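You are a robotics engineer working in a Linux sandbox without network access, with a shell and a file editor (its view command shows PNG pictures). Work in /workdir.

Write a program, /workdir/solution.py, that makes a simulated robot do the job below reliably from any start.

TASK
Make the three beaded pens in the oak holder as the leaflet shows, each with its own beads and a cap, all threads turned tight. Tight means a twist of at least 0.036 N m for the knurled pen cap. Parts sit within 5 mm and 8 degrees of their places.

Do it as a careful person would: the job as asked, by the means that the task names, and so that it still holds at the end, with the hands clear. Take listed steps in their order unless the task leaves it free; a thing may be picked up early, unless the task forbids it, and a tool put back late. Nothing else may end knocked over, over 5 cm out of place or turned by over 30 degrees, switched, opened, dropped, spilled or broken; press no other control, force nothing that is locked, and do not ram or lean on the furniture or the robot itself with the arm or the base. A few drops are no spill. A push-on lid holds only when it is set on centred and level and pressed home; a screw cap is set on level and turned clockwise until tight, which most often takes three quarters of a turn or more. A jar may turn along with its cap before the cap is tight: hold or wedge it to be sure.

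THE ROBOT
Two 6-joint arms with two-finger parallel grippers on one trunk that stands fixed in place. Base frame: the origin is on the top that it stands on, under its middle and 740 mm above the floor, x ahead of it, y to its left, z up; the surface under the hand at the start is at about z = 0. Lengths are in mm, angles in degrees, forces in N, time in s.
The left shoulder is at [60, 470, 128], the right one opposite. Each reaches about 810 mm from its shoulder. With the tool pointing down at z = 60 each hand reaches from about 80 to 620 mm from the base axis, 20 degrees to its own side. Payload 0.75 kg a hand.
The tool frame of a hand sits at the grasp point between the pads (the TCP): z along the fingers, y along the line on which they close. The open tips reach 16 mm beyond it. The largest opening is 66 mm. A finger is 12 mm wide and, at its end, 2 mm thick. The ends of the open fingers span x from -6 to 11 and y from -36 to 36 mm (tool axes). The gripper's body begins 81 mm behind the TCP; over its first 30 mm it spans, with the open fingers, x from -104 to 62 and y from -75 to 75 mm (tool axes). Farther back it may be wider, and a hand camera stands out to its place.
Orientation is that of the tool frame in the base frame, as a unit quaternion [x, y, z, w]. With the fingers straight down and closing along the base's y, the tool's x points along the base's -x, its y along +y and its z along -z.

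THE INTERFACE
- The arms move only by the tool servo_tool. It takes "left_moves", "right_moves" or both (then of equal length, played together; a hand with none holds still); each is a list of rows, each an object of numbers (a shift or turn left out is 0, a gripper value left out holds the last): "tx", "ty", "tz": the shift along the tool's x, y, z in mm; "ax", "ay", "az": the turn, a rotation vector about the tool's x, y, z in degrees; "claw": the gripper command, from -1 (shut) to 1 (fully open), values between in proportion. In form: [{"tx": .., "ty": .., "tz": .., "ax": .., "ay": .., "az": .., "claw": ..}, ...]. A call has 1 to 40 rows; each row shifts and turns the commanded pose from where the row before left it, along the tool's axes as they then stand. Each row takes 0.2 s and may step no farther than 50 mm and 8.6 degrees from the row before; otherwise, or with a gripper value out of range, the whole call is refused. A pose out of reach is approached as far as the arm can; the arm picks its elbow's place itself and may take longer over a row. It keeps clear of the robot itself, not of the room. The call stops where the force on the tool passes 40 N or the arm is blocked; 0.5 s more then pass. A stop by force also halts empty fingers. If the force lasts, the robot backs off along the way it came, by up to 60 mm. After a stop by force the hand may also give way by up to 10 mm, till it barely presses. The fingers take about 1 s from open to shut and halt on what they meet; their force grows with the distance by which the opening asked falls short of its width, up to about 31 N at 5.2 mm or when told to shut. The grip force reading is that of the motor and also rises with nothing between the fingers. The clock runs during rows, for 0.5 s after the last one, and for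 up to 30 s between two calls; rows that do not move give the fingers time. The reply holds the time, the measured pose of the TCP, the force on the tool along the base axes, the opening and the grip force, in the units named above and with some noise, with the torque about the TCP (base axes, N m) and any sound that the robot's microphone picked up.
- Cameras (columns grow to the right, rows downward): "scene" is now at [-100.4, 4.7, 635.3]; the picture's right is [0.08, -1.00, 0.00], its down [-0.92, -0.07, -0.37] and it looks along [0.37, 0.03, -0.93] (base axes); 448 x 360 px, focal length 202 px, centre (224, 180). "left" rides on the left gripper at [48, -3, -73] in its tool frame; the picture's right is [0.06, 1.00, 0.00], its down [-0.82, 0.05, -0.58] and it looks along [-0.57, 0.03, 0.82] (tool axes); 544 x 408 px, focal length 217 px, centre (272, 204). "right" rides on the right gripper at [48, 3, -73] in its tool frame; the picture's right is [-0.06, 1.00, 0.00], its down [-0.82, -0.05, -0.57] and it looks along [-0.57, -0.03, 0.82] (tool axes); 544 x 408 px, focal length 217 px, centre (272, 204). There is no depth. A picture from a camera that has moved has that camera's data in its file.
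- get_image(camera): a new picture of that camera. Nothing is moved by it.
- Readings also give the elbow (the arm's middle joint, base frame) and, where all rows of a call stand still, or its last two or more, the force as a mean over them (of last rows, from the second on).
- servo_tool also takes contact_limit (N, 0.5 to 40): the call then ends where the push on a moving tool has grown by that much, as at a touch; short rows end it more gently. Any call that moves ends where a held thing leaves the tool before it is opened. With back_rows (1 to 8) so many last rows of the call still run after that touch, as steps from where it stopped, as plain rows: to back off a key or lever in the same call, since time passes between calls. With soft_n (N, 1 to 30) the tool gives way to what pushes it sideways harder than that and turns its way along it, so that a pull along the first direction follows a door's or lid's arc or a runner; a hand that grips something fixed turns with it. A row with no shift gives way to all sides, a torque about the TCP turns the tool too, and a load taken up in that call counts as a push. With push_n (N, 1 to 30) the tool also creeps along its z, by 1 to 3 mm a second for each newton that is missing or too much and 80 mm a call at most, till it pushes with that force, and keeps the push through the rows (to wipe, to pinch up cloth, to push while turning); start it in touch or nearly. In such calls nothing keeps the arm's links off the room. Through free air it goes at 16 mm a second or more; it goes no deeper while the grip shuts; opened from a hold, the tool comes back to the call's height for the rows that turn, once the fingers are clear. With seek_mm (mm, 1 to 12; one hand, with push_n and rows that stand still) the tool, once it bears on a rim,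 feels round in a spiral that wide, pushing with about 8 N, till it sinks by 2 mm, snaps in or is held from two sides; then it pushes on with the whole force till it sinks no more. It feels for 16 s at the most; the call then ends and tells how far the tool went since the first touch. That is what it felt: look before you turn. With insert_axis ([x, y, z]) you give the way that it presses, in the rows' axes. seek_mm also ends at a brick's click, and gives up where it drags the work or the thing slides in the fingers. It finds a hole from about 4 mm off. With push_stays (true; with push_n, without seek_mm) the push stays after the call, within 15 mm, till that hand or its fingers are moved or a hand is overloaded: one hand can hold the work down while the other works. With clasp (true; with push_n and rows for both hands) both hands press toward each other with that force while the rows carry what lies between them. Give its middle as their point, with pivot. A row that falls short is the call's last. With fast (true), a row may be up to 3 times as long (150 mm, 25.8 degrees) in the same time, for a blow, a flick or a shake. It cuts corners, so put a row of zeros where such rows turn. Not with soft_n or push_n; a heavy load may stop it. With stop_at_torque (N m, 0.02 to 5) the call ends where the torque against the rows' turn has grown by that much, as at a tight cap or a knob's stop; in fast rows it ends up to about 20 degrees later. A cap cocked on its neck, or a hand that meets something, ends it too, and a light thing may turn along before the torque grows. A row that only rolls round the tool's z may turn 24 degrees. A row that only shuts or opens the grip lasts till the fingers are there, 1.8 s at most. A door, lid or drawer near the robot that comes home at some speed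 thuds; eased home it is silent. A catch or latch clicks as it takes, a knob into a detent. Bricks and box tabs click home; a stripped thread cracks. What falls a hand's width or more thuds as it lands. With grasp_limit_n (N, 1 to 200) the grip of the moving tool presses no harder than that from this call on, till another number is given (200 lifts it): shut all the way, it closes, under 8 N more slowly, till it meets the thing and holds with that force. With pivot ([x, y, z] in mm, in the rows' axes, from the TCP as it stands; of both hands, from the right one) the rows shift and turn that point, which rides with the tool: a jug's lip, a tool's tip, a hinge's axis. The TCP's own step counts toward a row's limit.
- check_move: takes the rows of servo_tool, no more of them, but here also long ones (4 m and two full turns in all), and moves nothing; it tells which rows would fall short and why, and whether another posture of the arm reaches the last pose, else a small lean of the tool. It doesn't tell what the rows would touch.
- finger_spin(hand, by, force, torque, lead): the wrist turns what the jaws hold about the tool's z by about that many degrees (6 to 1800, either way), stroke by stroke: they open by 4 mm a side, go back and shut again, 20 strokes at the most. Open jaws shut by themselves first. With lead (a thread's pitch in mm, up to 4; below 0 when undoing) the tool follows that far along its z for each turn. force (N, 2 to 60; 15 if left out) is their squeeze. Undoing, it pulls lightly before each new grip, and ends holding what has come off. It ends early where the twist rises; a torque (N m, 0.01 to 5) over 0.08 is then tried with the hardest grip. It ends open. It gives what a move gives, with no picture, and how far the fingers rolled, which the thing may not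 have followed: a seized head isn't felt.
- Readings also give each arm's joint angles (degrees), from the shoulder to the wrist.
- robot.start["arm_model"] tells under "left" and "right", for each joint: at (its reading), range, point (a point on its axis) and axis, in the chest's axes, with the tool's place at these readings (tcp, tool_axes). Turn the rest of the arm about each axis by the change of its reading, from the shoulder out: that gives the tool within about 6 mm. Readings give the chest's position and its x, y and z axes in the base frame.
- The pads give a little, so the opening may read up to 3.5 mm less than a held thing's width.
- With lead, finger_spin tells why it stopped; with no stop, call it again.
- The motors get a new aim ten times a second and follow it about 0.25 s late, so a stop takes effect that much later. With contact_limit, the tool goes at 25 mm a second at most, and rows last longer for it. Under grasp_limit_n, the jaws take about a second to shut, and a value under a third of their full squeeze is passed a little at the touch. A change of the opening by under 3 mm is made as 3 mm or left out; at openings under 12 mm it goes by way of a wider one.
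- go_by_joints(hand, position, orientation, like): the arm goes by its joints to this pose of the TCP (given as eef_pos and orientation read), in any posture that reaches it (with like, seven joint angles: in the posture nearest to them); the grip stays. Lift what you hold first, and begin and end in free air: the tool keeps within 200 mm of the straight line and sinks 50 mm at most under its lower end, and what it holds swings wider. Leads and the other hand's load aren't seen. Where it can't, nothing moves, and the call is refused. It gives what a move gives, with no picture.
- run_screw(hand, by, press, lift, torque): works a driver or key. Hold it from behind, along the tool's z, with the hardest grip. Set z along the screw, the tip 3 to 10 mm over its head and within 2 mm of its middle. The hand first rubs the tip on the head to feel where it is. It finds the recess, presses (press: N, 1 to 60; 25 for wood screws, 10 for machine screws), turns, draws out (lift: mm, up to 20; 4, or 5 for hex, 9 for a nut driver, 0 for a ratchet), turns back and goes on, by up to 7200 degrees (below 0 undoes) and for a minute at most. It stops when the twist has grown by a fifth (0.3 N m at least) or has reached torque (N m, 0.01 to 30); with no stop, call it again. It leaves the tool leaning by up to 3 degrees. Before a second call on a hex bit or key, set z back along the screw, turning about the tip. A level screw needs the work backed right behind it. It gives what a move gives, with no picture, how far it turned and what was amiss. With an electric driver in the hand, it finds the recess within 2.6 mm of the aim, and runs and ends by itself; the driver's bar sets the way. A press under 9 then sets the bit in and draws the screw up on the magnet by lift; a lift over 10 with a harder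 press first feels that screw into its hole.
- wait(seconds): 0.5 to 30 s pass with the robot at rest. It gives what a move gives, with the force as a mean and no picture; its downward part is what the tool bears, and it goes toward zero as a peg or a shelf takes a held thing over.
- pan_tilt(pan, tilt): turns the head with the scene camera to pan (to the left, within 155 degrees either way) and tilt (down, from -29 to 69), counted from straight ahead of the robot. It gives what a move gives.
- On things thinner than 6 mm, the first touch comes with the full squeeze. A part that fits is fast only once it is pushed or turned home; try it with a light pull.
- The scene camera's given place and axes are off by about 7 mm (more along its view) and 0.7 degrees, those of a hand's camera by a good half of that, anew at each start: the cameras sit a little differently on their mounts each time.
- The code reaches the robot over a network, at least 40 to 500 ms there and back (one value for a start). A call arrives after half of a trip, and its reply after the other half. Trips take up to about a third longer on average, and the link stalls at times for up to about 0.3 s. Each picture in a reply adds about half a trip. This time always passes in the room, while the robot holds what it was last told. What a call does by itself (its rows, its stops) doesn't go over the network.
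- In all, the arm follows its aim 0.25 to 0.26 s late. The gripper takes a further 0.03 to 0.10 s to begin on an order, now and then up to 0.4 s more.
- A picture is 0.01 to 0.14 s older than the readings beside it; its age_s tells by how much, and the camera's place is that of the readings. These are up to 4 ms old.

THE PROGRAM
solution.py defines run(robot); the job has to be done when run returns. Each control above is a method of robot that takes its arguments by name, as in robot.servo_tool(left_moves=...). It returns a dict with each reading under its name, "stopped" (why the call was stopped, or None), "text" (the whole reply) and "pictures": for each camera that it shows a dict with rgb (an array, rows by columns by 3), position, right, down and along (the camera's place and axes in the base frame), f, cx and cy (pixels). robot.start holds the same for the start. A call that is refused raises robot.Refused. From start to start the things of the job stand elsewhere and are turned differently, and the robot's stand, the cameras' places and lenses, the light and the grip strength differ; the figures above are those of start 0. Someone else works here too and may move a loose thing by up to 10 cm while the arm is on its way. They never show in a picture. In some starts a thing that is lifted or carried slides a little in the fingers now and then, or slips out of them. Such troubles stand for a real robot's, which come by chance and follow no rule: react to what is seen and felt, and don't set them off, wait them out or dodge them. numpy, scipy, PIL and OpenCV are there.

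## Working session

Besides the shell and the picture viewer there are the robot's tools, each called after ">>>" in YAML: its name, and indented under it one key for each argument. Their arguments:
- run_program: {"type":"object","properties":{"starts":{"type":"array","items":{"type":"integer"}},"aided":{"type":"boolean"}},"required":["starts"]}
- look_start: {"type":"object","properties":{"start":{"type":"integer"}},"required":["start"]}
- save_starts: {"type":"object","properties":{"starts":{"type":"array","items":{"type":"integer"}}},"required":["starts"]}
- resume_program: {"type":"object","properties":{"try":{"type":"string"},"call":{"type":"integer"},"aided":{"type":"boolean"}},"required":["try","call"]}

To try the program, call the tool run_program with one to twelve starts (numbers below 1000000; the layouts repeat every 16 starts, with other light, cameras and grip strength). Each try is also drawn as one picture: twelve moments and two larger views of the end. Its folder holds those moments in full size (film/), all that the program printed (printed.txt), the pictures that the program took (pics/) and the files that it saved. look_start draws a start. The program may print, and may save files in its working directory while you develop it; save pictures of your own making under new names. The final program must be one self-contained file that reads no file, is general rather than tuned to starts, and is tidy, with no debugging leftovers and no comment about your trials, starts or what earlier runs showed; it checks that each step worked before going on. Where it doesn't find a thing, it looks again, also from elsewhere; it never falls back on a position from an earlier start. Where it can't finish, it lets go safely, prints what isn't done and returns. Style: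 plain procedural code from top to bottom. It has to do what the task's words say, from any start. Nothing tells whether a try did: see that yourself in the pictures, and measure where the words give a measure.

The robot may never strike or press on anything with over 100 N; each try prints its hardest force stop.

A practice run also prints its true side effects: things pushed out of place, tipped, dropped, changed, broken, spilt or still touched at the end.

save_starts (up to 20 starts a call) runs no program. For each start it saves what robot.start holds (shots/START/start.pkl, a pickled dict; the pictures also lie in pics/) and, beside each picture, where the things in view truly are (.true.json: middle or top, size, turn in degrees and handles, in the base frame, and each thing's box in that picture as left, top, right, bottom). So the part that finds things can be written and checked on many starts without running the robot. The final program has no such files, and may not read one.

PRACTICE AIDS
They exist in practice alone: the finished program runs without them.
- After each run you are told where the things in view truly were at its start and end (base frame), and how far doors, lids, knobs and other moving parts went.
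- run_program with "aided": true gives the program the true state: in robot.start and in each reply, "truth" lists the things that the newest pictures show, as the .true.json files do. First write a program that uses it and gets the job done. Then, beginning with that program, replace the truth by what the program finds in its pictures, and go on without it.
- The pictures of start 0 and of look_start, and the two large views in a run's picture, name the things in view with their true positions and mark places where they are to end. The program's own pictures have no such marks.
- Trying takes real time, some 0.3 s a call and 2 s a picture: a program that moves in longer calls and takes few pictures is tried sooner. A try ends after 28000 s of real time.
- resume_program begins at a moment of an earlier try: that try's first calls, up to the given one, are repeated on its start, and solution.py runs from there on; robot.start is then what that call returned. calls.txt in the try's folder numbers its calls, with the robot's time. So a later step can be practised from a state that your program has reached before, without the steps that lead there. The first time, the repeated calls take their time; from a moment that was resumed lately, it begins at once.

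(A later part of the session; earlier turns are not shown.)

```bash
cd /workdir && cat src/b_room.py && cat src/c_see.py
```

```text
# ---------------------------------------------------------------- keeping clear

BODY = np.r_[grid(np.linspace(-30, 25, 4), np.linspace(-75, 75, 11), [-81, -111]),
             grid([45, 62], [-12, 12], [-74, -92]),
             grid([-55, -70, -86], [-30, -10, 10, 30], [-95]), grid([-104], [-30, -10, 10, 30], [-112, -131, -150]),
             grid([-80, -45, 35], [-35, 0, 35], [-140, -170]), grid([-45, 45], [-45, 0, 45], [-200])]


def outline(hand, width):
    """Points all over a hand and what it holds, in the tool's frame."""
    back, across, outer, side = grid([0, 8, 16, 26, 36, 48, 64, 80], [0, .5, 1], [0, 1], [-1, 1]).T
    x = -1 - .35 * back + across * (9.7 + .7 * back)
    y = width / 2 + outer * (2 + .4 * np.minimum(back, 50))
    return np.r_[np.c_[x, y * side, 16 - back], BODY, STATE[hand]['load']]


def block(name, place, top, radius=0., half=(0., 0.), yaw=0.):
    """Note an upright box with rounded corners as being in the way."""
    STATE['blocks'][name] = (place[0], place[1], np.radians(yaw), half[0], half[1], radius, top)


def gaps(points, spare=()):
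    """The distance of each point from each noted box."""
    x, y, z = points.T[:, :, None]
    bx, by, yaw, length, breadth, radius, top = np.array([b for name, b in STATE['blocks'].items() if name not in spare]).T
    along = np.abs((x - bx) * np.cos(yaw) + (y - by) * np.sin(yaw)) - length
    across = np.abs((y - by) * np.cos(yaw) - (x - bx) * np.sin(yaw)) - breadth
    beside = np.hypot(np.maximum(along, 0), np.maximum(across, 0)) + np.minimum(np.maximum(along, across), 0) - radius
    return np.maximum(beside, z - top)


def clearances(hand, path, width, spare=()):
    """How near the hand comes, on a path of joint angles, to each noted box, the table, the leaflet and the walls."""
    shape = outline(hand, width)
    points = np.array([place + shape @ axes.T for place, axes in (true_pose(hand, q) for q in path)])
    x, y, z = points.transpose(2, 0, 1)
    room = [z[:, shape[:, 2] < -25].min() - 8, (STATE['back'] + z / 2 - x).min(), 590 - np.abs(y).max()]
    return np.r_[gaps(points.reshape(-1, 3), spare).min(0), room]


def travel(hand, goal, width=None, spare=()):
    """Go to the joint angles goal: up as far as need be, across, and down."""
    start, jaws = read_joints(hand), max(opening(hand), width or 0)
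    wanted = np.minimum(clearances(hand, [start, goal], jaws, spare), 18) - 2
    far = norm(forward(hand, goal)[0] - forward(hand, start)[0]) > 60 or np.abs(goal - start).max() > 20
    routes = []
    for height in (0, 60, 110, 180, 215, 250, 290):
        up, down = upward(hand, start, height), upward(hand, goal, height)[::-1]
        across = by_joints(hand, up[-1], down[0])
        lowest = min(true_pose(hand, q)[0][2] for q in across)
        route = up[1:] + across + down[1:]
        routes.append((min((clearances(hand, route, jaws, spare) - wanted).min(), lowest - 52 * far, 0), -height, route))
        if routes[-1][0] == 0:
            break
    if max(routes)[0] < -3: out('tight route', hand, max(routes)[:2], forward(hand, start)[0], forward(hand, goal)[0])  #DEV
    drive(hand, max(routes)[2], width)
    STATE[hand]['sag'] = STATE[hand]['sag'] + np.clip(goal - read_joints(hand), -.5, .5) / 3


def choose(hand, target, spot, options, width, spare=(), least=1):
    """Of (drawback, axes) options, the best axes with which the target can be at a spot of the tool's frame."""
    best, chosen, now = -np.inf, None, read_joints(hand)
    for drawback, axes in options:
        q = joints_for(hand, target - axes @ spot, axes)
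        if leeway(q) > 1:
            room = clearances(hand, [q], width, spare).min()
            score = min(room, 16) + min(leeway(q), 15) / 3 - drawback - np.abs(q - now).max() / 100
            if room > least and score > best:
                best, chosen = score, axes
    if chosen is None:
        raise Trouble('the %s hand has no way to %s' % (hand, np.round(target)))
    return chosen


def park(hand, width=None):
    travel(hand, joints_for(hand, SHOULDER[hand] + [270, -35 * SIDE[hand], 140], grip_axes(180)), width)


# ---------------------------------------------------------------- pictures

def mount(side):
    """Nominal place and axes (right, down, along) of a hand's camera in the tool's frame."""
    axes = [[.059 * side, -.8168, -.5738], [.9983, .0484 * side, .034 * side], [0, -.575, .8182]]
    return np.array([47.75, -2.9 * side, -73.4]), Rotation.from_matrix(axes).as_matrix()


MOUNT = {hand: mount(SIDE[hand]) for hand in HANDS}
TIP_FAR, TIP_NEAR = np.array([-1.08, -.07, 15.1]), np.array([8.63, .38, 16.64])  # corners of a finger's end
EDGE_FAR, EDGE_NEAR = np.array([-.373, .106, -1]), np.array([.188, .476, -1])  # its edges from there on


def take(camera):
    """A new picture, with the camera's pose as the robot gives it."""
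    reply = STATE['robot'].get_image(camera=camera)
    log_pic(camera, reply)  #DEV
    return as_view(camera, reply['pictures'][camera])


def as_view(camera, picture):
    axes = Rotation.from_matrix(np.transpose([picture['right'], picture['down'], picture['along']])).as_matrix()
    view = dict(image=picture['rgb'].astype(np.float32), place=np.array(picture['position'], float), axes=axes,
                focus=picture['f'], centre=np.array([picture['cx'], picture['cy']]) - .5)
    if camera in HANDS:
        tool_axes = axes @ MOUNT[camera][1].T
        tool_place = view['place'] - STATE[camera]['eye_shift'] - tool_axes @ MOUNT[camera][0]
        view.update(hand=camera, joints=inverse(camera, tool_place, tool_axes), opening=opening(camera))
    return view


def placed(view):
    """The view with the pose that its camera truly had."""
    arm = STATE[view['hand']]
    place, axes = true_pose(view['hand'], view['joints'])
    return dict(view, tool=(place, axes), place=place + axes @ arm['eye'], axes=axes @ arm['eye_axes'])


def in_tool(view):
    """The view with its camera's pose in the tool's frame."""
    return dict(view, place=STATE[view['hand']]['eye'], axes=STATE[view['hand']]['eye_axes'])


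def project(view, points):
    local = (points - view['place']) @ view['axes']
    return local[..., :2] / np.maximum(local[..., 2:], 1) * view['focus'] + view['centre']


def ray(view, pixels):
    flat = (np.asarray(pixels, float) - view['centre']) / view['focus']
    return unit(np.concatenate([flat, np.ones_like(flat[..., :1])], -1) @ view['axes'].T)


def at_height(view, pixels, height):
    way = ray(view, pixels)
    return view['place'] + way * (height - view['place'][2]) / np.minimum(way[..., 2:], -.05)


def sample(image, pixels):
    """The picture's values at any array of pixels; zero outside."""
    flat = pixels.reshape(-1, 2).astype(np.float32)
    padded = np.zeros((-len(flat) % 1000 + len(flat), 2), np.float32)
    padded[:len(flat)] = flat
    values = cv2.remap(image, padded.reshape(-1, 1000, 2), None, cv2.INTER_LINEAR)
    return values.reshape(len(padded), -1)[:len(flat)].reshape(pixels.shape[:-1] + image.shape[2:])


def unhidden(view):
    """One where the picture is clear of the fingers and of its own border, else zero."""
    free = np.zeros(view['image'].shape[:2], np.float32)
    free[3:-3, 3:-3] = 1
    if 'hand' in view:
        knee = TIP_NEAR + 44 * EDGE_NEAR
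        finger = np.array([TIP_FAR + 80 * EDGE_FAR, TIP_FAR, TIP_NEAR, knee, knee + [7, 45, -6], [-31, 90, -65]])
        for side in (-1, 1):
            corners = project(in_tool(view), (finger + [0, view['opening'] / 2, 0]) * [1, side, 1]).round().astype(np.int32)
            cv2.fillPoly(free, [corners], 0)
            cv2.polylines(free, [corners], True, 0, 5)
    return free


def whitest(images):
    """The colour that the white table has in these pictures."""
    pixels = np.concatenate([image[::4, ::4].reshape(-1, 3) for image in images])
    pixels = pixels[pixels.max(1) < 252]
    return np.median(pixels[pixels.min(1) > np.percentile(pixels.min(1), 75)], 0)


def look(hand):
    """A new picture of a calibrated hand camera, in which white is one."""
    view = placed(take(hand))
    return dict(view, image=view['image'] / STATE[hand]['white'], free=unhidden(view))


def viewpoint(hand, target, axes, spot):
    """Joint angles at which the target is at a given spot of the tool's frame."""
    return joints_for(hand, target - axes @ spot, axes)


def edge(start, end, inside, count):
    """Points along a straight edge, with its direction and a point on the inner side."""
    start, end = np.array(start, float), np.array(end, float)
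    points = start + np.linspace(.06, .94, count)[:, None] * (end - start)
    return np.stack([points, np.tile(unit(end - start), (count, 1)), np.tile(inside, (count, 1))])


def find_edges(view, values, edges, reach):
    """Where the values fall off outward near a model's edges: model points, pixels found and their normals."""
    points, ways, insides = edges
    pixels = project(view, points)
    along = unit(project(view, points + ways / 10) - pixels)
    normals = along[:, ::-1] * [1, -1]
    normals *= np.sign(((pixels - project(view, insides)) * normals).sum(1))[:, None]
    steps = np.arange(-reach - 1.5, reach + 1.6, .5)
    lines = pixels[:, None] + steps[:, None] * normals[:, None]
    profile = np.mean([sample(values, lines + k * along[:, None]) for k in (-.7, 0, .7)], 0)
    fall, steps = profile[:, :-4] - profile[:, 4:], steps[2:-2]
    best = np.argmax(fall[:, 1:-1] * np.exp(-.5 * (steps[1:-1] / reach) ** 2), 1) + 1
    before, peak, after = (fall[np.arange(len(best)), best + k] for k in (-1, 0, 1))
    shift = steps[best] + np.clip((before - after) / np.minimum(before - 2 * peak + after, -1e-6), -2, 2) / 4
    found = pixels + shift[:, None] * normals
    good = (peak > .15) & (sample(view['free'], pixels) > .99) & (sample(view['free'], found) > .99)
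    return points[good], found[good], normals[good]


def misfit(view, points, found, normals):
    return ((project(view, points) - found) * normals).sum(1)


# ---------------------------------------------------------------- the holder

HALF_LENGTH, HALF_WIDTH, HOLDER_TOP, PITCH, HOLE = 95, 35, 45, 60, 6.7
STRIPE_END, STRIPE_FRONT, STRIPE_BACK = 80, -31, -25


def tints(view):
    """How much each pixel looks like the holder's wood, its red stripe and its dark holes."""
    red, green, blue = view['image'].transpose(2, 0, 1)
    return [(red - blue) / .35, (red - 2 * green + blue) / .5, -red / .4]


def from_holder(view, holder):
    """The view with its camera's pose in the frame of a holder at (x, y, yaw)."""
    back = rot_z(-holder[2])
    return dict(view, place=back @ (view['place'] - [holder[0], holder[1], 0]), axes=back @ view['axes'])


def holder_edges(eye):
    """The holder's outline as seen from a place in its own frame, the edges of its stripe and those of its holes."""
    corners = np.array([[-1, -1], [1, -1], [1, 1], [-1, 1]]) * [HALF_LENGTH, HALF_WIDTH]
    facing = [(eye[:2] - corner) @ level(90 * k - 90)[:2] > 0 for k, corner in enumerate(corners)]
    wood, middle = [], [0, 0, HOLDER_TOP / 2]
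    for k, corner in enumerate(corners):
        height = 0 if facing[k] else HOLDER_TOP
        wood.append(edge([*corner, height], [*corners[k - 3], height], middle, 8 if k % 2 else 16))
        if facing[k] != facing[k - 1]:
            wood.append(edge([*corner, 0], [*corner, HOLDER_TOP], middle, 5))
    middle = [0, (STRIPE_FRONT + STRIPE_BACK) / 2, HOLDER_TOP]
    stripe = [edge([-STRIPE_END, y, HOLDER_TOP], [STRIPE_END, y, HOLDER_TOP], middle, 12) for y in (STRIPE_FRONT, STRIPE_BACK)]
    stripe += [edge([x, middle[1] - 1, HOLDER_TOP], [x, middle[1] + 1, HOLDER_TOP], middle, 2) for x in (-STRIPE_END, STRIPE_END)]
    ring = np.array([level(angle) for angle in range(0, 360, 30)])
    holes = [np.stack([[x, 0, HOLDER_TOP] + HOLE * ring, np.cross(UP, ring), [x, 0, HOLDER_TOP] + 0 * ring]) for x in (-PITCH, 0, PITCH)]
    return [np.concatenate(edges, 1) for edges in (wood, stripe, holes)]


def spot_holder(view, near, span, yaws):
    """The rough pose (x, y, yaw) of the holder within span of a place, and how well it matches."""
    steps = np.arange(-span - 120, span + 121, 3)
    ground = grid(near[0] + steps, near[1] + steps, [0]).reshape(len(steps), len(steps), 3)
    red, green, blue = cv2.blur(view['image'], (3, 3)).transpose(2, 0, 1)
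    wood = np.clip(((red - blue) / (red + blue + .1) - .16) / .08, -1, 1) * view['free']
    wood = np.minimum(*(sample(wood, project(view, ground + height * UP)) for height in (4, HOLDER_TOP - 2)))
    patch, fits = grid(np.arange(-120, 121, 3), np.arange(-120, 121, 3), [0]), []
    for yaw in yaws:
        beyond = (np.abs(patch @ rot_z(yaw))[:, :2] - [HALF_LENGTH, HALF_WIDTH]).max(1).reshape(81, 81)
        template = (np.where(beyond < 0, 1, -1. * (beyond < 14)) / (beyond < 0).sum()).astype(np.float32)
        scores = cv2.matchTemplate(wood, template, cv2.TM_CCORR)
        row, column = np.unravel_index(scores.argmax(), scores.shape)
        fits.append((scores.max(), *ground[row + 40, column + 40, :2], yaw))
    score, *holder = max(fits)
    return np.array(holder), score


def stripe_side(views, holder):
    """The holder's pose, turned by half a turn if its stripe is on the other side."""
    def redness(pose):
        band = grid(np.arange(-60, 61, 5), np.arange(-36, -19), [HOLDER_TOP])
        return sum(sample(tints(view)[1] * view['free'], project(from_holder(view, pose), band)).reshape(25, -1).max(1).sum()
                   for view in views)
    return max((holder, holder + [0, 0, 180]), key=redness)


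def match_holder(view, holder, reach):
    """The holder's edges that are found near where they should be: those of wood, stripe and holes."""
    local = from_holder(view, holder)
    return [find_edges(local, values, edges, reach) for values, edges in zip(tints(view), holder_edges(local['place']))]


# ---------------------------------------------------------------- calibration

def finger_edges(width):
    one = np.concatenate([edge(TIP_FAR, TIP_NEAR, TIP_FAR + 10 * EDGE_NEAR, 8)[:, 1:-1],
                          edge(TIP_FAR, TIP_FAR + 50 * EDGE_FAR, TIP_NEAR + 20 * EDGE_NEAR, 20),
                          edge(TIP_NEAR, TIP_NEAR + 40 * EDGE_NEAR, TIP_FAR + 20 * EDGE_FAR, 20)], 1)
    one[::2, :, 1] += width / 2
    return np.concatenate([one, one * [1, -1, 1]], 1)


def set_errors(hand, errors):
    """Take on errors of the joints' zeros, of the shoulder's place, and of the camera's place and axes."""
    STATE[hand].update(zero=errors[:6], shift=errors[6:9], eye=MOUNT[hand][0] + errors[9:12],
                       eye_axes=turn(errors[12:15]) @ MOUNT[hand][1], spread=errors[15:18])


def match_fingers(views):
    """Find the camera's place from the fingers, the only thing that stays dark in all its pictures."""
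    hand = views[0]['hand']
    dark = -np.percentile([view['image'].mean(2) for view in views], 85, axis=0).astype(np.float32) / .8
    view = dict(views[0], free=np.pad(np.ones(np.subtract(dark.shape, 12), np.float32), 6))
    edges = finger_edges(view['opening'])
    for reach in (24, 16, 10, 6, 3, 2):
        found = find_edges(in_tool(view), dark, edges, reach)
        fit = least_squares(lambda eye: np.r_[misfit(dict(in_tool(view), place=eye), *found), (eye - MOUNT[hand][0]) / 10],
                            STATE[hand]['eye'], loss='soft_l1', f_scale=reach / 8)
        STATE[hand]['eye'] = fit.x
    return found


def adjust(views, holder):
    """Fit the errors of both arms and the holder's pose to pictures of the holder. Returns the pose and the misfit."""
    fingers, unknowns = {}, np.r_[np.zeros(36), holder]
    for k, hand in enumerate(HANDS):
        set_errors(hand, np.zeros(18))
        own = [view for view in views if view['hand'] == hand]
        STATE[hand]['white'] = whitest([view['image'] for view in own])
        for view in own:
            view['image'] = view['image'] / STATE[hand]['white']
        fingers[hand] = own[0], match_fingers(own)
        unknowns[18 * k + 9:18 * k + 12] = STATE[hand]['eye'] - MOUNT[hand][0]
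        for view in own:
            view['free'] = unhidden(view)
    likely = np.r_[np.tile([2.5] * 6 + [2, 2, .7] + [10] * 3 + [.4] * 3 + [1] * 3, 2), 30, 30, 10]
    start = np.r_[np.zeros(36), holder]

    def misfits(unknowns, matches, noise):
        for k, hand in enumerate(HANDS):
            set_errors(hand, unknowns[18 * k:18 * k + 18])
        parts = [(unknowns - start) / likely * 2] + [misfit(in_tool(view), *found) / .4 for view, found in fingers.values()]
        for view, match in zip(views, matches):
            local = from_holder(placed(view), unknowns[36:])
            parts += [(misfit(local, *found) + spread) / noise for found, spread in zip(match, STATE[view['hand']]['spread'])]
        return np.concatenate(parts)

    corners = grid([-60, -60, 60, 60], [-20, 20], [HOLDER_TOP / 2])
    matches = []
    for view in map(placed, views):
        rough = spot_holder(view, holder, 75, holder[2] + np.arange(-16, 17, 4))[0]
        matches.append([(corners, project(from_holder(view, rough), corners), np.repeat(np.tile(np.eye(2), (2, 1)), 2, 0))])
    for reach in (24, 12, 6, 3, 2):
        if reach < 24:
            matches = [match_holder(placed(view), unknowns[36:], reach)[:1 if reach > 6 else 3] for view in views]
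        unknowns = least_squares(misfits, unknowns, args=(matches, reach / 5), loss='soft_l1', x_scale=likely, max_nfev=12).x
        rest = misfits(unknowns, matches, 1)
        if reach == 12:
            unknowns[36:] = start[36:] = stripe_side([placed(view) for view in views], unknowns[36:])
    return unknowns[36:], np.percentile(np.abs(rest), 80), len(rest) / len(views)


def calibration_postures(hand, target, count):
    """Postures, as unlike each other as may be, from which the hand's camera sees the target."""
    options = []
    for yaw, lean, distance in grid(np.arange(0, 360, 20), [-35, -15, 10, 30], [150, 200]):
        q = viewpoint(hand, target, grip_axes(yaw, lean), [10, 0, distance])
        if leeway(q) > 4 and clearances(hand, [q], 66).min() > 12:
            options.append(q)
    options = np.array(options)
    scaled = options / (options.std(0) + 5)
    chosen = [int(options[:, 5].argmin())]
    while len(chosen) < count:
        chosen.append(int(norm(scaled[:, None] - scaled[chosen]).min(1).argmax()))
    return sorted(options[chosen], key=lambda q: q[5] + q[3] / 2)


def overview():
    """A picture of the whole table from the head."""
    STATE['reply'] = STATE['robot'].pan_tilt(pan=0., tilt=58.)
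    view = take('scene')
    return dict(view, image=view['image'] / whitest([view['image']]), free=unhidden(view))


def note_holder(holder):
    STATE['holder'] = holder
    block('holder', holder, HOLDER_TOP, 2, (HALF_LENGTH, HALF_WIDTH), holder[2])


def note_clutter(scene):
    """Keep clear of any large coloured thing on the table but the holder."""
    image = scene['image']
    ground = at_height(scene, grid(np.arange(image.shape[0]), np.arange(image.shape[1]))[:, ::-1], 15).reshape(image.shape)
    coloured = (np.ptp(image, axis=2) > .3 * image.max(2) + .03) & (np.abs(ground[..., :2] - [270, 0]) < [230, 700]).all(2)
    labels, count = ndimage.label(ndimage.binary_opening(ndimage.binary_closing(coloured), iterations=3))
    for label in range(1, count + 1):
        place, size, yaw = cv2.minAreaRect(ground[labels == label][:, :2].astype(np.float32))
        if min(size) > 50 and norm(place - STATE['holder'][:2]) > 90:
            block('clutter %d' % label, place, 95, 20, np.divide(size, 2) - 20, yaw)


def calibrate():
    """Measure the holder, and with it how far the arms and their cameras are from what they read."""
    block('head pole', [0, 0], 700, 65)
    block('all on the table', [300, 0], 150, 900)
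    for hand in HANDS:
        block(hand + ' shoulder', SHOULDER[hand], 190, 102)
        park(hand, 66)
    for attempt in range(3):
        scene = overview()
        holder, score = spot_holder(scene, [330, 0], 210, np.arange(0, 180, 5))
        out('scene holder', holder, score, tshow('holder'))  #DEV
        views = []
        for hand in HANDS:
            for q in calibration_postures(hand, np.array([*holder[:2], 30]), 9):
                travel(hand, q)
                views.append(take(hand))
            park(hand)
        holder, rest, count = adjust(views, holder)
        out('adjust', holder, rest, count, *[STATE[h][k] for h in HANDS for k in ('zero', 'shift', 'eye', 'spread')])  #DEV
        if rest < .8 and count > 50:
            del STATE['blocks']['all on the table']
            note_holder(holder)
            note_clutter(scene)
            return
    raise Trouble('the holder could not be measured')
```

```bash
cd /workdir && cat src/d_parts.py && cat src/dev_log.py dev.py crop.py build.py
```

```text
# ---------------------------------------------------------------- beads and caps

LEAN = 29  # of a hand whose camera is straight above what it holds
HELD = np.array([3., 0, 10])  # where the middle of a bead or cap is held, in the tool's frame
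YAWS = np.arange(0, 360, 10)
HUES = dict(purple=271, pink=331, red=1, orange=23, brown=22, yellow=49, green=121, blue=226, teal=172)
SHAPES = dict(purple='round', pink='round', black='round', brown='round', white='cube', yellow='cube', blue='cube',
              orange='faceted', red='faceted', green='faceted', cap='cap')
FIELD = grid(np.arange(-20, 560, 1.25), np.arange(-600, 600, 1.25), [12]).reshape(464, 960, 3)


def rings(profile, count, turned=0):
    """Corners of a body with count sides, from the (radius, height) pairs of its profile."""
    return np.array([radius * level(turned + angle) + height * UP
                     for radius, height in profile for angle in np.arange(count) * 360 / count])


CORNERS = dict(round=rings([(np.sqrt(81 - z * z), z) for z in (-8, -6, -3, 0, 3, 6, 8)], 20),
               cube=np.concatenate([grid(*np.roll([[-8, 8], [-7, 7], [-7, 7]], k, 0)) for k in range(3)]),
               faceted=rings([(6.5, -8), (10, -3.7), (10, 3.7), (6.5, 8)], 6, 30),
               cap=rings([(7, -8), (7, 2), (6.2, 4), (4.7, 6), (2, 7.7)], 20))
LYING = rot_y(90)
RESTING = dict(round=[np.eye(3)],
               cube=[rot_z(yaw) for yaw in range(0, 90, 9)],
               faceted=[rot_z(yaw) for yaw in range(0, 60, 10)] + [rot_z(yaw) @ LYING for yaw in range(0, 180, 10)],
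               cap=[np.eye(3)] + [rot_z(yaw) @ LYING for yaw in range(0, 360, 12)])


def ramp(values, low, high):
    return np.clip((values - low) / (high - low), 0, 1)


def likeness(colours, kind):
    """How well colours fit a kind of part, from zero to one."""
    flat = cv2.cvtColor(colours.reshape(-1, 1, 3).astype(np.float32), cv2.COLOR_RGB2HSV)
    hue, saturation, value = np.moveaxis(flat.reshape(colours.shape), -1, 0)
    if kind not in HUES:
        bright = dict(white=ramp(value, .3, .5), cap=ramp(value, .12, .3), black=ramp(value, .36, .24))[kind]
        return bright * ramp(saturation * value, .2, .1)
    strong = dict(orange=ramp(saturation, .6, .7), brown=ramp(saturation, .7, .62) * ramp(value, .75, .62)).get(kind, 1)
    return ramp(np.abs(wrap(hue - HUES[kind])), 24 if kind in ('green', 'blue', 'purple', 'teal') else 15, 7) * ramp(saturation, .22, .36) * strong


def look_down(hand, place):
    """A picture of the table around a place, from high above."""
    target = np.array([place[0], place[1], 0])
    options = [(8 * abs(level(yaw)[1]) + abs(lean - 12) / 3, grip_axes(yaw, lean)) for yaw in YAWS for lean in (-20, -5, 12, 30, 42)]
    spot = np.array([8, 0, 200])
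    travel(hand, viewpoint(hand, target, choose(hand, target, spot, options, 66, least=10), spot), 66)
    return look(hand)


def changes(image, blur):
    """How fast the colours change from pixel to pixel, as a tensor: xx, xy and yy."""
    soft = cv2.GaussianBlur(np.log(image + .12), (0, 0), blur)
    dx, dy = (cv2.Sobel(soft, cv2.CV_32F, *order) / 8 for order in ((1, 0), (0, 1)))
    return np.dstack([(dx * dx).mean(2), (dx * dy).mean(2), (dy * dy).mean(2)])


def edge_strength(tensor, normal):
    """By how much the colours change faster along a normal than across it."""
    x, y = normal[..., 0], normal[..., 1]
    along = tensor[..., 0] * x * x + 2 * tensor[..., 1] * x * y + tensor[..., 2] * y * y
    across = tensor[..., 0] + tensor[..., 2] - along
    return np.maximum(np.sqrt(np.abs(along)) - np.sqrt(np.abs(across)) / 2, 0)


def disc(inner, outer):
    """A kernel that takes the mean over a ring of the table's map."""
    radius = norm(grid(np.arange(-14, 15), np.arange(-14, 15))).reshape(29, 29) * 1.25
    kernel = ((radius >= inner) & (radius <= outer)).astype(np.float32)
    return kernel / kernel.sum()


def chart(view):
    """Enter into the table's maps how much each place looks like each kind of part."""
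    seen = norm(FIELD - view['place']) < 1.45 * view['place'][2]
    area = ndimage.find_objects(seen.astype(int))[0]
    pixels = project(view, FIELD[area])
    flat, free = sample(view['image'], pixels), sample(view['free'], pixels)
    tensor, sides = changes(flat, .7), []
    for angle in np.arange(16) * 22.5:
        normal = level(angle)[:2].astype(np.float32)
        strength = edge_strength(tensor, normal)
        shifts = [np.c_[np.eye(2), -normal * radius / 1.25] for radius in (6.8, 8, 9.2, 10.5)]
        sides.append(np.max([cv2.warpAffine(strength, shift, free.shape[::-1]) for shift in shifts], 0))
    outlined = np.sort(sides, 0)[:8].mean(0)
    weight = (ndimage.minimum_filter(free, 17, mode='constant') > .99) * seen[area]
    STATE['seen'][area] += weight
    for kind in SHAPES:
        like = likeness(flat, kind)
        score = cv2.filter2D(like, -1, disc(2.5, 6.5))
        if kind in HUES:
            score = score - 2 * cv2.filter2D(like, -1, disc(14, 17))
        else:
            score = score ** 3 * np.sqrt(outlined / .1).clip(0, 1.3)
        STATE['maps'][kind][area] += cv2.dilate(score.clip(0), np.ones((3, 3))) * weight


def forget():
    STATE.update(seen=np.zeros(FIELD.shape[:2], np.float32), maps={kind: np.zeros(FIELD.shape[:2], np.float32) for kind in SHAPES})


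def candidates(kind, least):
    """(score, place) of what looks like a kind of part on the table's maps, the likeliest first."""
    scores = cv2.GaussianBlur(STATE['maps'][kind] / (STATE['seen'] + .25), (0, 0), 1.5)
    peaks = (scores == cv2.dilate(scores, np.ones((17, 17)))) & (scores > least)
    if not peaks.any():
        return []
    free = gaps(FIELD[peaks], ['left shoulder', 'right shoulder']).min(1) > -2
    return sorted(zip(scores[peaks][free], FIELD[peaks][free]), key=lambda peak: -peak[0])


def silhouette(view, corners, centre):
    """Pixels round a convex body, counted from that of its centre, and the outward normals there."""
    hull = cv2.convexHull((project(view, centre + corners) - project(view, centre)).astype(np.float32))[:, 0]
    sides = np.roll(hull, -1, 0) - hull
    ends = np.cumsum(norm(sides))
    marks = (np.arange(36) + .5) / 36 * ends[-1]
    k = np.searchsorted(ends, marks)
    return hull[k] + sides[k] * (1 - (ends[k] - marks) / norm(sides[k]))[:, None], unit(sides[k, ::-1] * [1, -1])


def fit_part(views, kind, near, span, heights, turns=None):
    """The pose near a place in which a part's outline and colour fit the pictures best."""
    layers = [np.dstack([changes(view['image'], .9), view['free']]) for view in views]
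    likes = [likeness(view['image'], kind) for view in views]
    corners = CORNERS[SHAPES[kind]]

    def best_of(centres, turns):
        fits = []
        for axes in turns:
            clear, colour, shown = np.zeros((3, len(centres)))
            for view, layer, like in zip(views, layers, likes):
                rim, normals = silhouette(view, corners @ axes.T, centres.mean(0))
                middles = project(view, centres)[:, None]
                values = sample(layer, middles + rim)
                clear += (np.sqrt(edge_strength(values, normals).clip(0, .16) / .1) * values[..., 3]).sum(1)
                shown += values[..., 3].sum(1)
                colour += sample(like, middles + .7 * rim[::2]).mean(1) / len(views)
            clear /= np.maximum(shown, 20 * len(views))
            k = np.argmax(clear + colour)
            fits.append(dict(kind=kind, centre=centres[k], axes=axes, clear=clear[k], colour=colour[k]))
        return max(fits, key=lambda fit: fit['clear'] + fit['colour'])

    steps = np.arange(-span, span + .1, 1)
    part = best_of(grid(near[0] + steps, near[1] + steps, heights), turns or RESTING[SHAPES[kind]])
    for step in (.5, .2, .1):
        steps = np.arange(-2, 3) * step
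        part = best_of(part['centre'] + grid(steps, steps, 2 * steps if len(heights) > 1 else [0]),
                       [rot_z(6 * yaw) @ part['axes'] for yaw in steps])
    return part


def find_hole(views, centre, ends):
    """Of the directions in which a bead's hole may end, the one at which a dark spot shows best, and its contrast."""
    across = unit(np.cross(ends, [.8, .6, .013]))
    ring = np.stack([across * c + np.cross(ends, across) * s for c, s, _ in map(level, range(0, 360, 45))], 1)
    total, weights = np.zeros((2, len(ends)))
    for view in views:
        value, toward = view['image'].max(2), unit(view['place'] - centre)
        facing = ends @ toward
        outer = ends * np.sign(facing)[:, None]
        inside = sample(value, project(view, centre + 7.3 * outer[:, None] + 1.1 * ring)).mean(1)
        around = np.percentile(sample(value, project(view, centre + 7.6 * outer[:, None] + 3.9 * ring)), 25, axis=1)
        weight = ramp(np.abs(facing), .35, .7)
        total, weights = total + weight * (around - inside) / (around + .04), weights + weight
    contrast = total / np.maximum(weights, .7)
    return ends[contrast.argmax()], contrast.max()


import pickle
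np.set_printoptions(precision=2, suppress=True, linewidth=250)
LOG = []
def out(*a):
    print('%6.1f' % STATE['reply']['time_s'], *[round(float(x), 2) if isinstance(x, (float, np.floating)) else x for x in a], file=open('out.txt', 'a'))
def slim(r): return {k: v for k, v in r.items() if k not in ('pictures', 'truth', 'arm_model', 'text')}
def log_move(hand, aims, last):
    r = STATE['reply']
    if last: LOG.append(dict(kind='move', h=hand, aim=aims[-1], r=slim(r)))
    extra = [l for l in r['text'].split('\n') if not l.startswith(('time_s', 'left_', 'right_', 'chest', 'head')) and 'joints allow' not in l and not l.startswith(('hardest', 'stops so'))]
    if extra: out('   text:', ' | '.join(extra)[:300])
def log_drive(hand, path, way):
    LOG[-1].update(path=np.array(path[-6:]), way=way, sag=STATE[hand]['sag'], q=read_joints(hand))
def log_pic(camera, reply):
    import sys, copy
    f = sys._getframe(2); names = []
    while f and len(names) < 4: names.append(f.f_code.co_name); f = f.f_back
    LOG.append(dict(kind='pic', h=camera, pic=reply['pictures'][camera], truth=reply.get('truth'), tag=STATE.get('tag', ''), by=[n for n in names if n != 'look'], r=slim(STATE['reply']),
                    arm=copy.deepcopy(STATE.get(camera)), holder=STATE.get('holder')))
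    if reply.get('truth') is not None:
        STATE['truth'] = reply['truth']
def tag(t): STATE['tag'] = t
def truth(name):
    return [t for t in STATE.get('truth', []) if name in t['name']]
def tshow(name):
    return [(t['name'], t['centre'], t['yaw'], t['tilt']) for t in truth(name)]
def save():
    for e in LOG:
        if e['kind'] == 'pic' and 'rgb' in e['pic']:
            e['pic'] = dict(e['pic']); e['png'] = cv2.imencode('.png', e['pic'].pop('rgb'))[1].tobytes()
    pickle.dump(LOG, open('log.pkl', 'wb'))


import pickle, cv2, numpy as np, glob
from mont import mont
np.set_printoptions(precision=2,suppress=True,linewidth=220)
def load(run): return pickle.load(open(f'runs/{run}/log.pkl','rb'))
def rgb(e): return e['pic']['rgb'] if 'rgb' in e['pic'] else cv2.imdecode(np.frombuffer(e['png'],np.uint8),1)
def pics(run,tag=None,h=None): return [e for e in load(run) if e['kind']=='pic' and (tag is None or e['tag'].startswith(tag)) and (h is None or e['h']==h)]
def bgr(e,g=1.): return (255*(rgb(e)/255.)**g).astype(np.uint8)[...,::-1].copy()
def runs(n): return sorted([p.split('/')[1] for p in glob.glob(f'runs/{n:03d}_*/log.pkl')],key=lambda s:int(s.split('start')[1]))
def view_of(L,e,cal=True):
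    """L = devlib module"""
    L.STATE['reply']=e['r']
    if e['h']!='scene': L.STATE[e['h']]=dict(e['arm'])
    v=L.as_view(e['h'],dict(e['pic'],rgb=rgb(e)))
    if e['h']=='scene': return dict(v,image=v['image']/L.whitest([v['image']]),free=L.unhidden(v))
    if not cal: return v
    v=L.placed(v)
    return dict(v,image=v['image']/L.STATE[e['h']]['white'],free=L.unhidden(v))
import devlib as L, sys
from dev import *
def mine(e,H,p):
    h=e['holder']; return np.r_[h[:2],0]+L.rot_z(L.wrap(h[2]-H['yaw']))@(np.array(p)-[*H['centre'][:2],0])
def holder_truth(run): return [t for e in pics(run,'cal') for t in e['truth'] if 'holder' in t['name']][-1]
if __name__=='__main__':
  ims=[]
  for run in runs(int(sys.argv[1])):
    for e in pics(run):
        if e['tag'].split()[0] not in sys.argv[2].split(','): continue
        v=view_of(L,e); u=L.project(L.in_tool(v),L.HELD).round().astype(int)
        im=np.clip(v['image'][u[1]-36:u[1]+36,u[0]-36:u[0]+36][::-1,::-1,::-1],0,1)**.7*255
        im=cv2.resize(im.astype(np.uint8),None,fx=2,fy=2,interpolation=cv2.INTER_CUBIC); cv2.putText(im,e['tag'][:12],(1,9),0,.35,(0,255,255)); ims.append(im)
  mont(ims,'tmp/a.png',12); print(len(ims))
import sys,re,glob
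# build.py final | build.py dev [exp.py]
mode=sys.argv[1]
src=''.join(open(f).read() for f in sorted(glob.glob('src/[a-z]_*.py')))
if mode=='final':
    src='\n'.join(l for l in src.split('\n') if not l.rstrip().endswith('#DEV'))
    open('solution.py','w').write(src.rstrip()+'\n')
else:
    src+=open('src/dev_log.py').read()
    open('devlib.py','w').write(src)
    if len(sys.argv)>2: src+=open(sys.argv[2]).read()
    src+='''

run_ = run
def run(robot):
    import time; t0 = time.time(); c0 = time.process_time()
    try: run_(robot)
    except Exception:
        import traceback; out(traceback.format_exc()); print(traceback.format_exc()[-600:])
    finally:
        out('real', time.time() - t0, 'cpu', time.process_time() - c0, 'pics', sum(e['kind'] == 'pic' for e in LOG), 'moves', sum(e['kind'] == 'move' for e in LOG)); save()
'''
    open('solution.py','w').write(src)
compile(open('solution.py').read(),'solution.py','exec')
```

```bash
cd /workdir && cat exp_head.py && cat exp.py && cat mock.py && cat t5.py && cat tab.py
```

```text
def go(hand, place, axes, width=None, line=False, step=15, **kw):
    arm = STATE[hand]
    q = joints_for(hand, np.array(place, float), axes) + arm['lead']
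    return follow(hand, straight(hand, arm['aim'], q, step) if line else by_joints(hand, arm['aim'], q), width, **kw)
def grip(hand, width, n=5, **kw):
    follow(hand, [STATE[hand]['aim']] * n, width, **kw)
def approach(hand, place, axes, tries=4, tol=.5):
    arm = STATE[hand]; place = np.array(place, float)
    q = joints_for(hand, place, axes)
    pre = joints_for(hand, place + 14 * UP, axes) + [1., 0, 0, 0, 0, 0]
    es = []
    for k in range(tries):
        a, b = pre + arm['lead'], q + arm['lead']
        follow(hand, straight(hand, arm['aim'], a, 20) + [a] + straight(hand, a, b, 6))
        e = pose(hand)[0] - place; es.append(e)
        if norm(e[:2]) < tol and abs(e[2]) < 1: break
        arm['lead'] = arm['lead'] + (q - read_joints(hand) if k == 0 else q - joints_for(hand, place + e, axes))
    out('approach', *es, arm['lead'])
RUN_UP = np.array([1.5, -2, -1.5, 1.5, 1.5, 1.5])
SLACK = np.array([.2, -.55, -.35, .15, .15, .15])
def settle(hand, place, axes, tol=.45, tries=8):
    arm = STATE[hand]; place = np.array(place, float)
    q = joints_for(hand, place, axes); es = []
    aim = q + arm['lead']
    for k in range(tries):
        follow(hand, by_joints(hand, arm['aim'], aim + RUN_UP) + [aim + RUN_UP, aim + RUN_UP / 2, aim])
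        e = pose(hand)[0] - place; es.append(e)
        if norm(e[:2]) < tol and abs(e[2]) < 1.2: break
        aim = aim + (q - joints_for(hand, place + e, axes)) * (1 if norm(e) > 1.5 else .5)
    arm['lead'] = aim - q
    out('settle', k + 1, es[0], es[-1])
def dip(hand, depth):
    arm = STATE[hand]
    q = arm['aim'] + SLACK * [1, 0, 1, 1, 1, 1]
    d = np.array([0, np.degrees(depth / norm((pose(hand)[0] - SHOULDER[hand])[:2])), 0, 0, 0, 0])
    n = int(abs(depth) / 3) + 1
    follow(hand, [q + d * (i + 1) / n for i in range(n)])
def rebase(robot):
    for h in HANDS:
        p, R = read_pose(h)
        STATE['reply'] = robot.go_by_joints(hand=h, position=list(p + [0, 0, 20]), orientation=list(Rotation.from_matrix(R).as_quat()))
        STATE[h]['aim'] = inverse(h, p + [0, 0, 20], R); STATE[h]['lead'] = np.array([0, -.3, -.4, 0, 0, 0])
def cal0():
    STATE['left']['zero'] = np.array([0.49,-0.01,0.09,-1.35,-0.39,1.22]); STATE['right']['zero'] = np.array([-0.49,-0.21,0.63,1.12,-0.49,-0.52])
def mine(p):
    t = STATE['H']; h = STATE['holder']
    return np.r_[h[:2], 0] + rot_z(wrap(h[2] - t['yaw'])) @ (np.array(p) - [*t['centre'][:2], 0])
def run(robot):
    begin(robot); tag('cal')
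    calibrate()
    STATE['H'] = [t for e in LOG if e['kind'] == 'pic' for t in e['truth'] if 'holder' in t['name']][-1]
    out(STATE['H']['centre'], STATE['H']['yaw'], {k: np.round(v).tolist() for k, v in STATE['blocks'].items() if 'clut' in k})
    pens = {t['name']: t for e in LOG if e['kind'] == 'pic' for t in e['truth'] if t['name'].endswith('pen blank')}
    for n, t in pens.items(): block(n, mine(t['centre']), 151, 10); block(n + 'b', mine(t['centre']), 46, 5, (30, 15), t['yaw'])
    for hand in HANDS:
        STATE['back'] = 470; seen = {}
        tag('survey')
        for x, y in [(130, 170), (250, 150), (370, 150), (485, 150), (485, 380), (370, 380), (250, 380), (150, 300)]:
            try: look_down(hand, (x, y * SIDE[hand]))
            except Trouble as e: out(e); continue
            for t in STATE['truth']:
                if ('cap' in t['name']) if hand == 'left' else (t['name'].endswith('bead') and 'brown' not in t['name']):
                    seen[t['name'] + (str(t['centre']) if hand == 'left' else '')] = t
        out(hand, len(seen))
        for t in seen.values():
            p = mine(t['centre']); STATE['back'] = max(470, p[0] + 22)
            try:
                axes = choose(hand, p, HELD, [(0, grip_axes(y, LEAN)) for y in YAWS], 66); yaw = heading(axes[:, 0])
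                for side in (-18, 18):
                    tag('top ' + t['name']); travel(hand, viewpoint(hand, p + 45 * UP + side * axes[:, 1], axes, HELD)); look(hand)
                tag('near ' + t['name']); travel(hand, viewpoint(hand, p + 14 * UP, axes, HELD)); look(hand)
                if t['tilt'] not in (0, 180) or 'black' in t['name']:
                    for a in (-60, 60, 180) if 'cap' in t['name'] else (-50, 40):
                        tag('side ' + t['name']); look_from(hand, p, [(abs(wrap(y - yaw - 180 - a)) / 3 + abs(l + 15) / 2, grip_axes(y, l)) for y in YAWS for l in (-15, -5)], 25)
            except Trouble as e: out(t['name'], e)
        park(hand)
"""kinematic stand-in for catching slips of the pen: calibration is skipped"""
import pickle, numpy as np, importlib, sys
from scipy.spatial.transform import Rotation as Ro
from tab import things
class Robot:
    def __init__(s,L,n):
        s.L=L; s.start=pickle.load(open(f'shots/{n}/start.pkl','rb')); s.r=dict(s.start); s.T=things(n); s.P={}
        for h in L.HANDS: s.P[h]=[np.array(s.r[h+'_eef_pos']),Ro.from_quat(s.r[h+'_orientation']).as_matrix()]
    def rep(s):
        for h in s.L.HANDS: s.r[h+'_eef_pos']=s.P[h][0].copy(); s.r[h+'_orientation']=Ro.from_matrix(s.P[h][1]).as_quat()
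        return dict(s.r,text='time_s')
    def go_by_joints(s,hand,position,orientation): s.P[hand]=[np.array(position),Ro.from_quat(orientation).as_matrix()]; return s.rep()
    def pan_tilt(s,**k): return s.rep()
    def servo_tool(s,**k):
        for h in s.L.HANDS:
            for w in k.get(h+'_moves',[]):
                t=np.array([w['tx'],w['ty'],w['tz']]); a=np.array([w['ax'],w['ay'],w['az']]); assert np.linalg.norm(t)<=50 and (np.linalg.norm(a)<=8.6 or np.abs(np.r_[t,a[:2]]).max()<1e-5),w
                s.P[h]=[s.P[h][0]+s.P[h][1]@t,s.P[h][1]@s.L.turn(a)]; s.r['time_s']+=.2
                if 'claw' in w: s.r[h+'_opening']=33*(w['claw']+1)
        return s.rep()
    def get_image(s,camera):
        p=dict(s.start['pictures'][camera])
        if camera!='scene':
            P,R=s.P[camera]; m=s.L.MOUNT[camera]; A=R@m[1]; p.update(position=P+R@m[0],right=A[:,0],down=A[:,1],along=A[:,2])
        return dict(pictures={camera:p},truth=s.T)
def go(n):
    import solution as L; importlib.reload(L); r=Robot(L,n); H=[t for t in r.T if 'holder' in t['name']][0]
    def adjust(views,holder):
        for h in L.HANDS: L.STATE[h].update(white=np.float32([200,200,200]),spread=np.zeros(3))
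        return np.array([*H['centre'][:2],H['yaw']]),.4,100
    L.adjust=adjust; L.save=lambda:0; L.out=lambda *a:print(*a) if not str(a[0]).startswith(('adjust','scene holder','   text','Trace')) else 0
    L.run(r); print('time',r.r['time_s']); return L
if __name__=='__main__':
    for n in sys.argv[1:]: go(int(n))
from dev import *
import colorsys
rows=pickle.load(open('tmp/blobs.pkl','rb'))
for k in sorted({r[3] for r in rows}):
    R=[r for r in rows if r[3]==k]; C=np.array([r[7] for r in R]); hsv=cv2.cvtColor(C[None].astype(np.float32),cv2.COLOR_RGB2HSV)[0]; hsv[:,0]=(hsv[:,0]+60)%360-60
    pc=lambda a,d=2:np.percentile(a,[0,5,50,95,100]).round(d)
    print(k.ljust(8),len(R),'s',pc([r[6]*100 for r in R],1),'h',pc(hsv[:,0],0),'sat',pc(hsv[:,1]),'v',pc(hsv[:,2]))
R=[r for r in rows if r[3]=='none' and r[5][0]<545 and r[6]>.03]
for r in sorted(R,key=lambda r:-r[6])[:28:2]: print(r[0],r[1],r[2],r[5].round(),round(r[6]*100,1),r[7])
print(len(R))
import json,glob,numpy as np
def things(s):
    seen={}
    for f in sorted(glob.glob(f'shots/{s}/pics/*.true.json')):
        d=json.load(open(f))
        for t in (d if isinstance(d,list) else d.get('things',[])):
            seen[t['name']+str(t.get('centre'))]=t
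    return list(seen.values())
if __name__=='__main__':
  for s in range(16):
    T=things(s)
    H=[t for t in T if 'holder' in t['name']][0]
    a=np.radians(H['yaw']); c=np.array(H['centre'][:2])
    holes=[c+k*60*np.array([np.cos(a),np.sin(a)]) for k in(-1,0,1)]
    print(s,'H',c,H['yaw'],'dL',[int(np.linalg.norm(p-[60,470])) for p in holes],'dR',[int(np.linalg.norm(p-[60,-470])) for p in holes],
      'odd',[(t['name'].split()[0][:3]+t['name'].split()[1][:1],int(t['tilt'])) for t in T if 'bead' in t['name'] and t['tilt']!=0], 'caps',[(int(t['centre'][0]),int(t['centre'][1]),int(t['centre'][2]),int(t['tilt'])) for t in T if 'cap' in t['name']], len([t for t in T if t['name'].endswith('bead')]))
```

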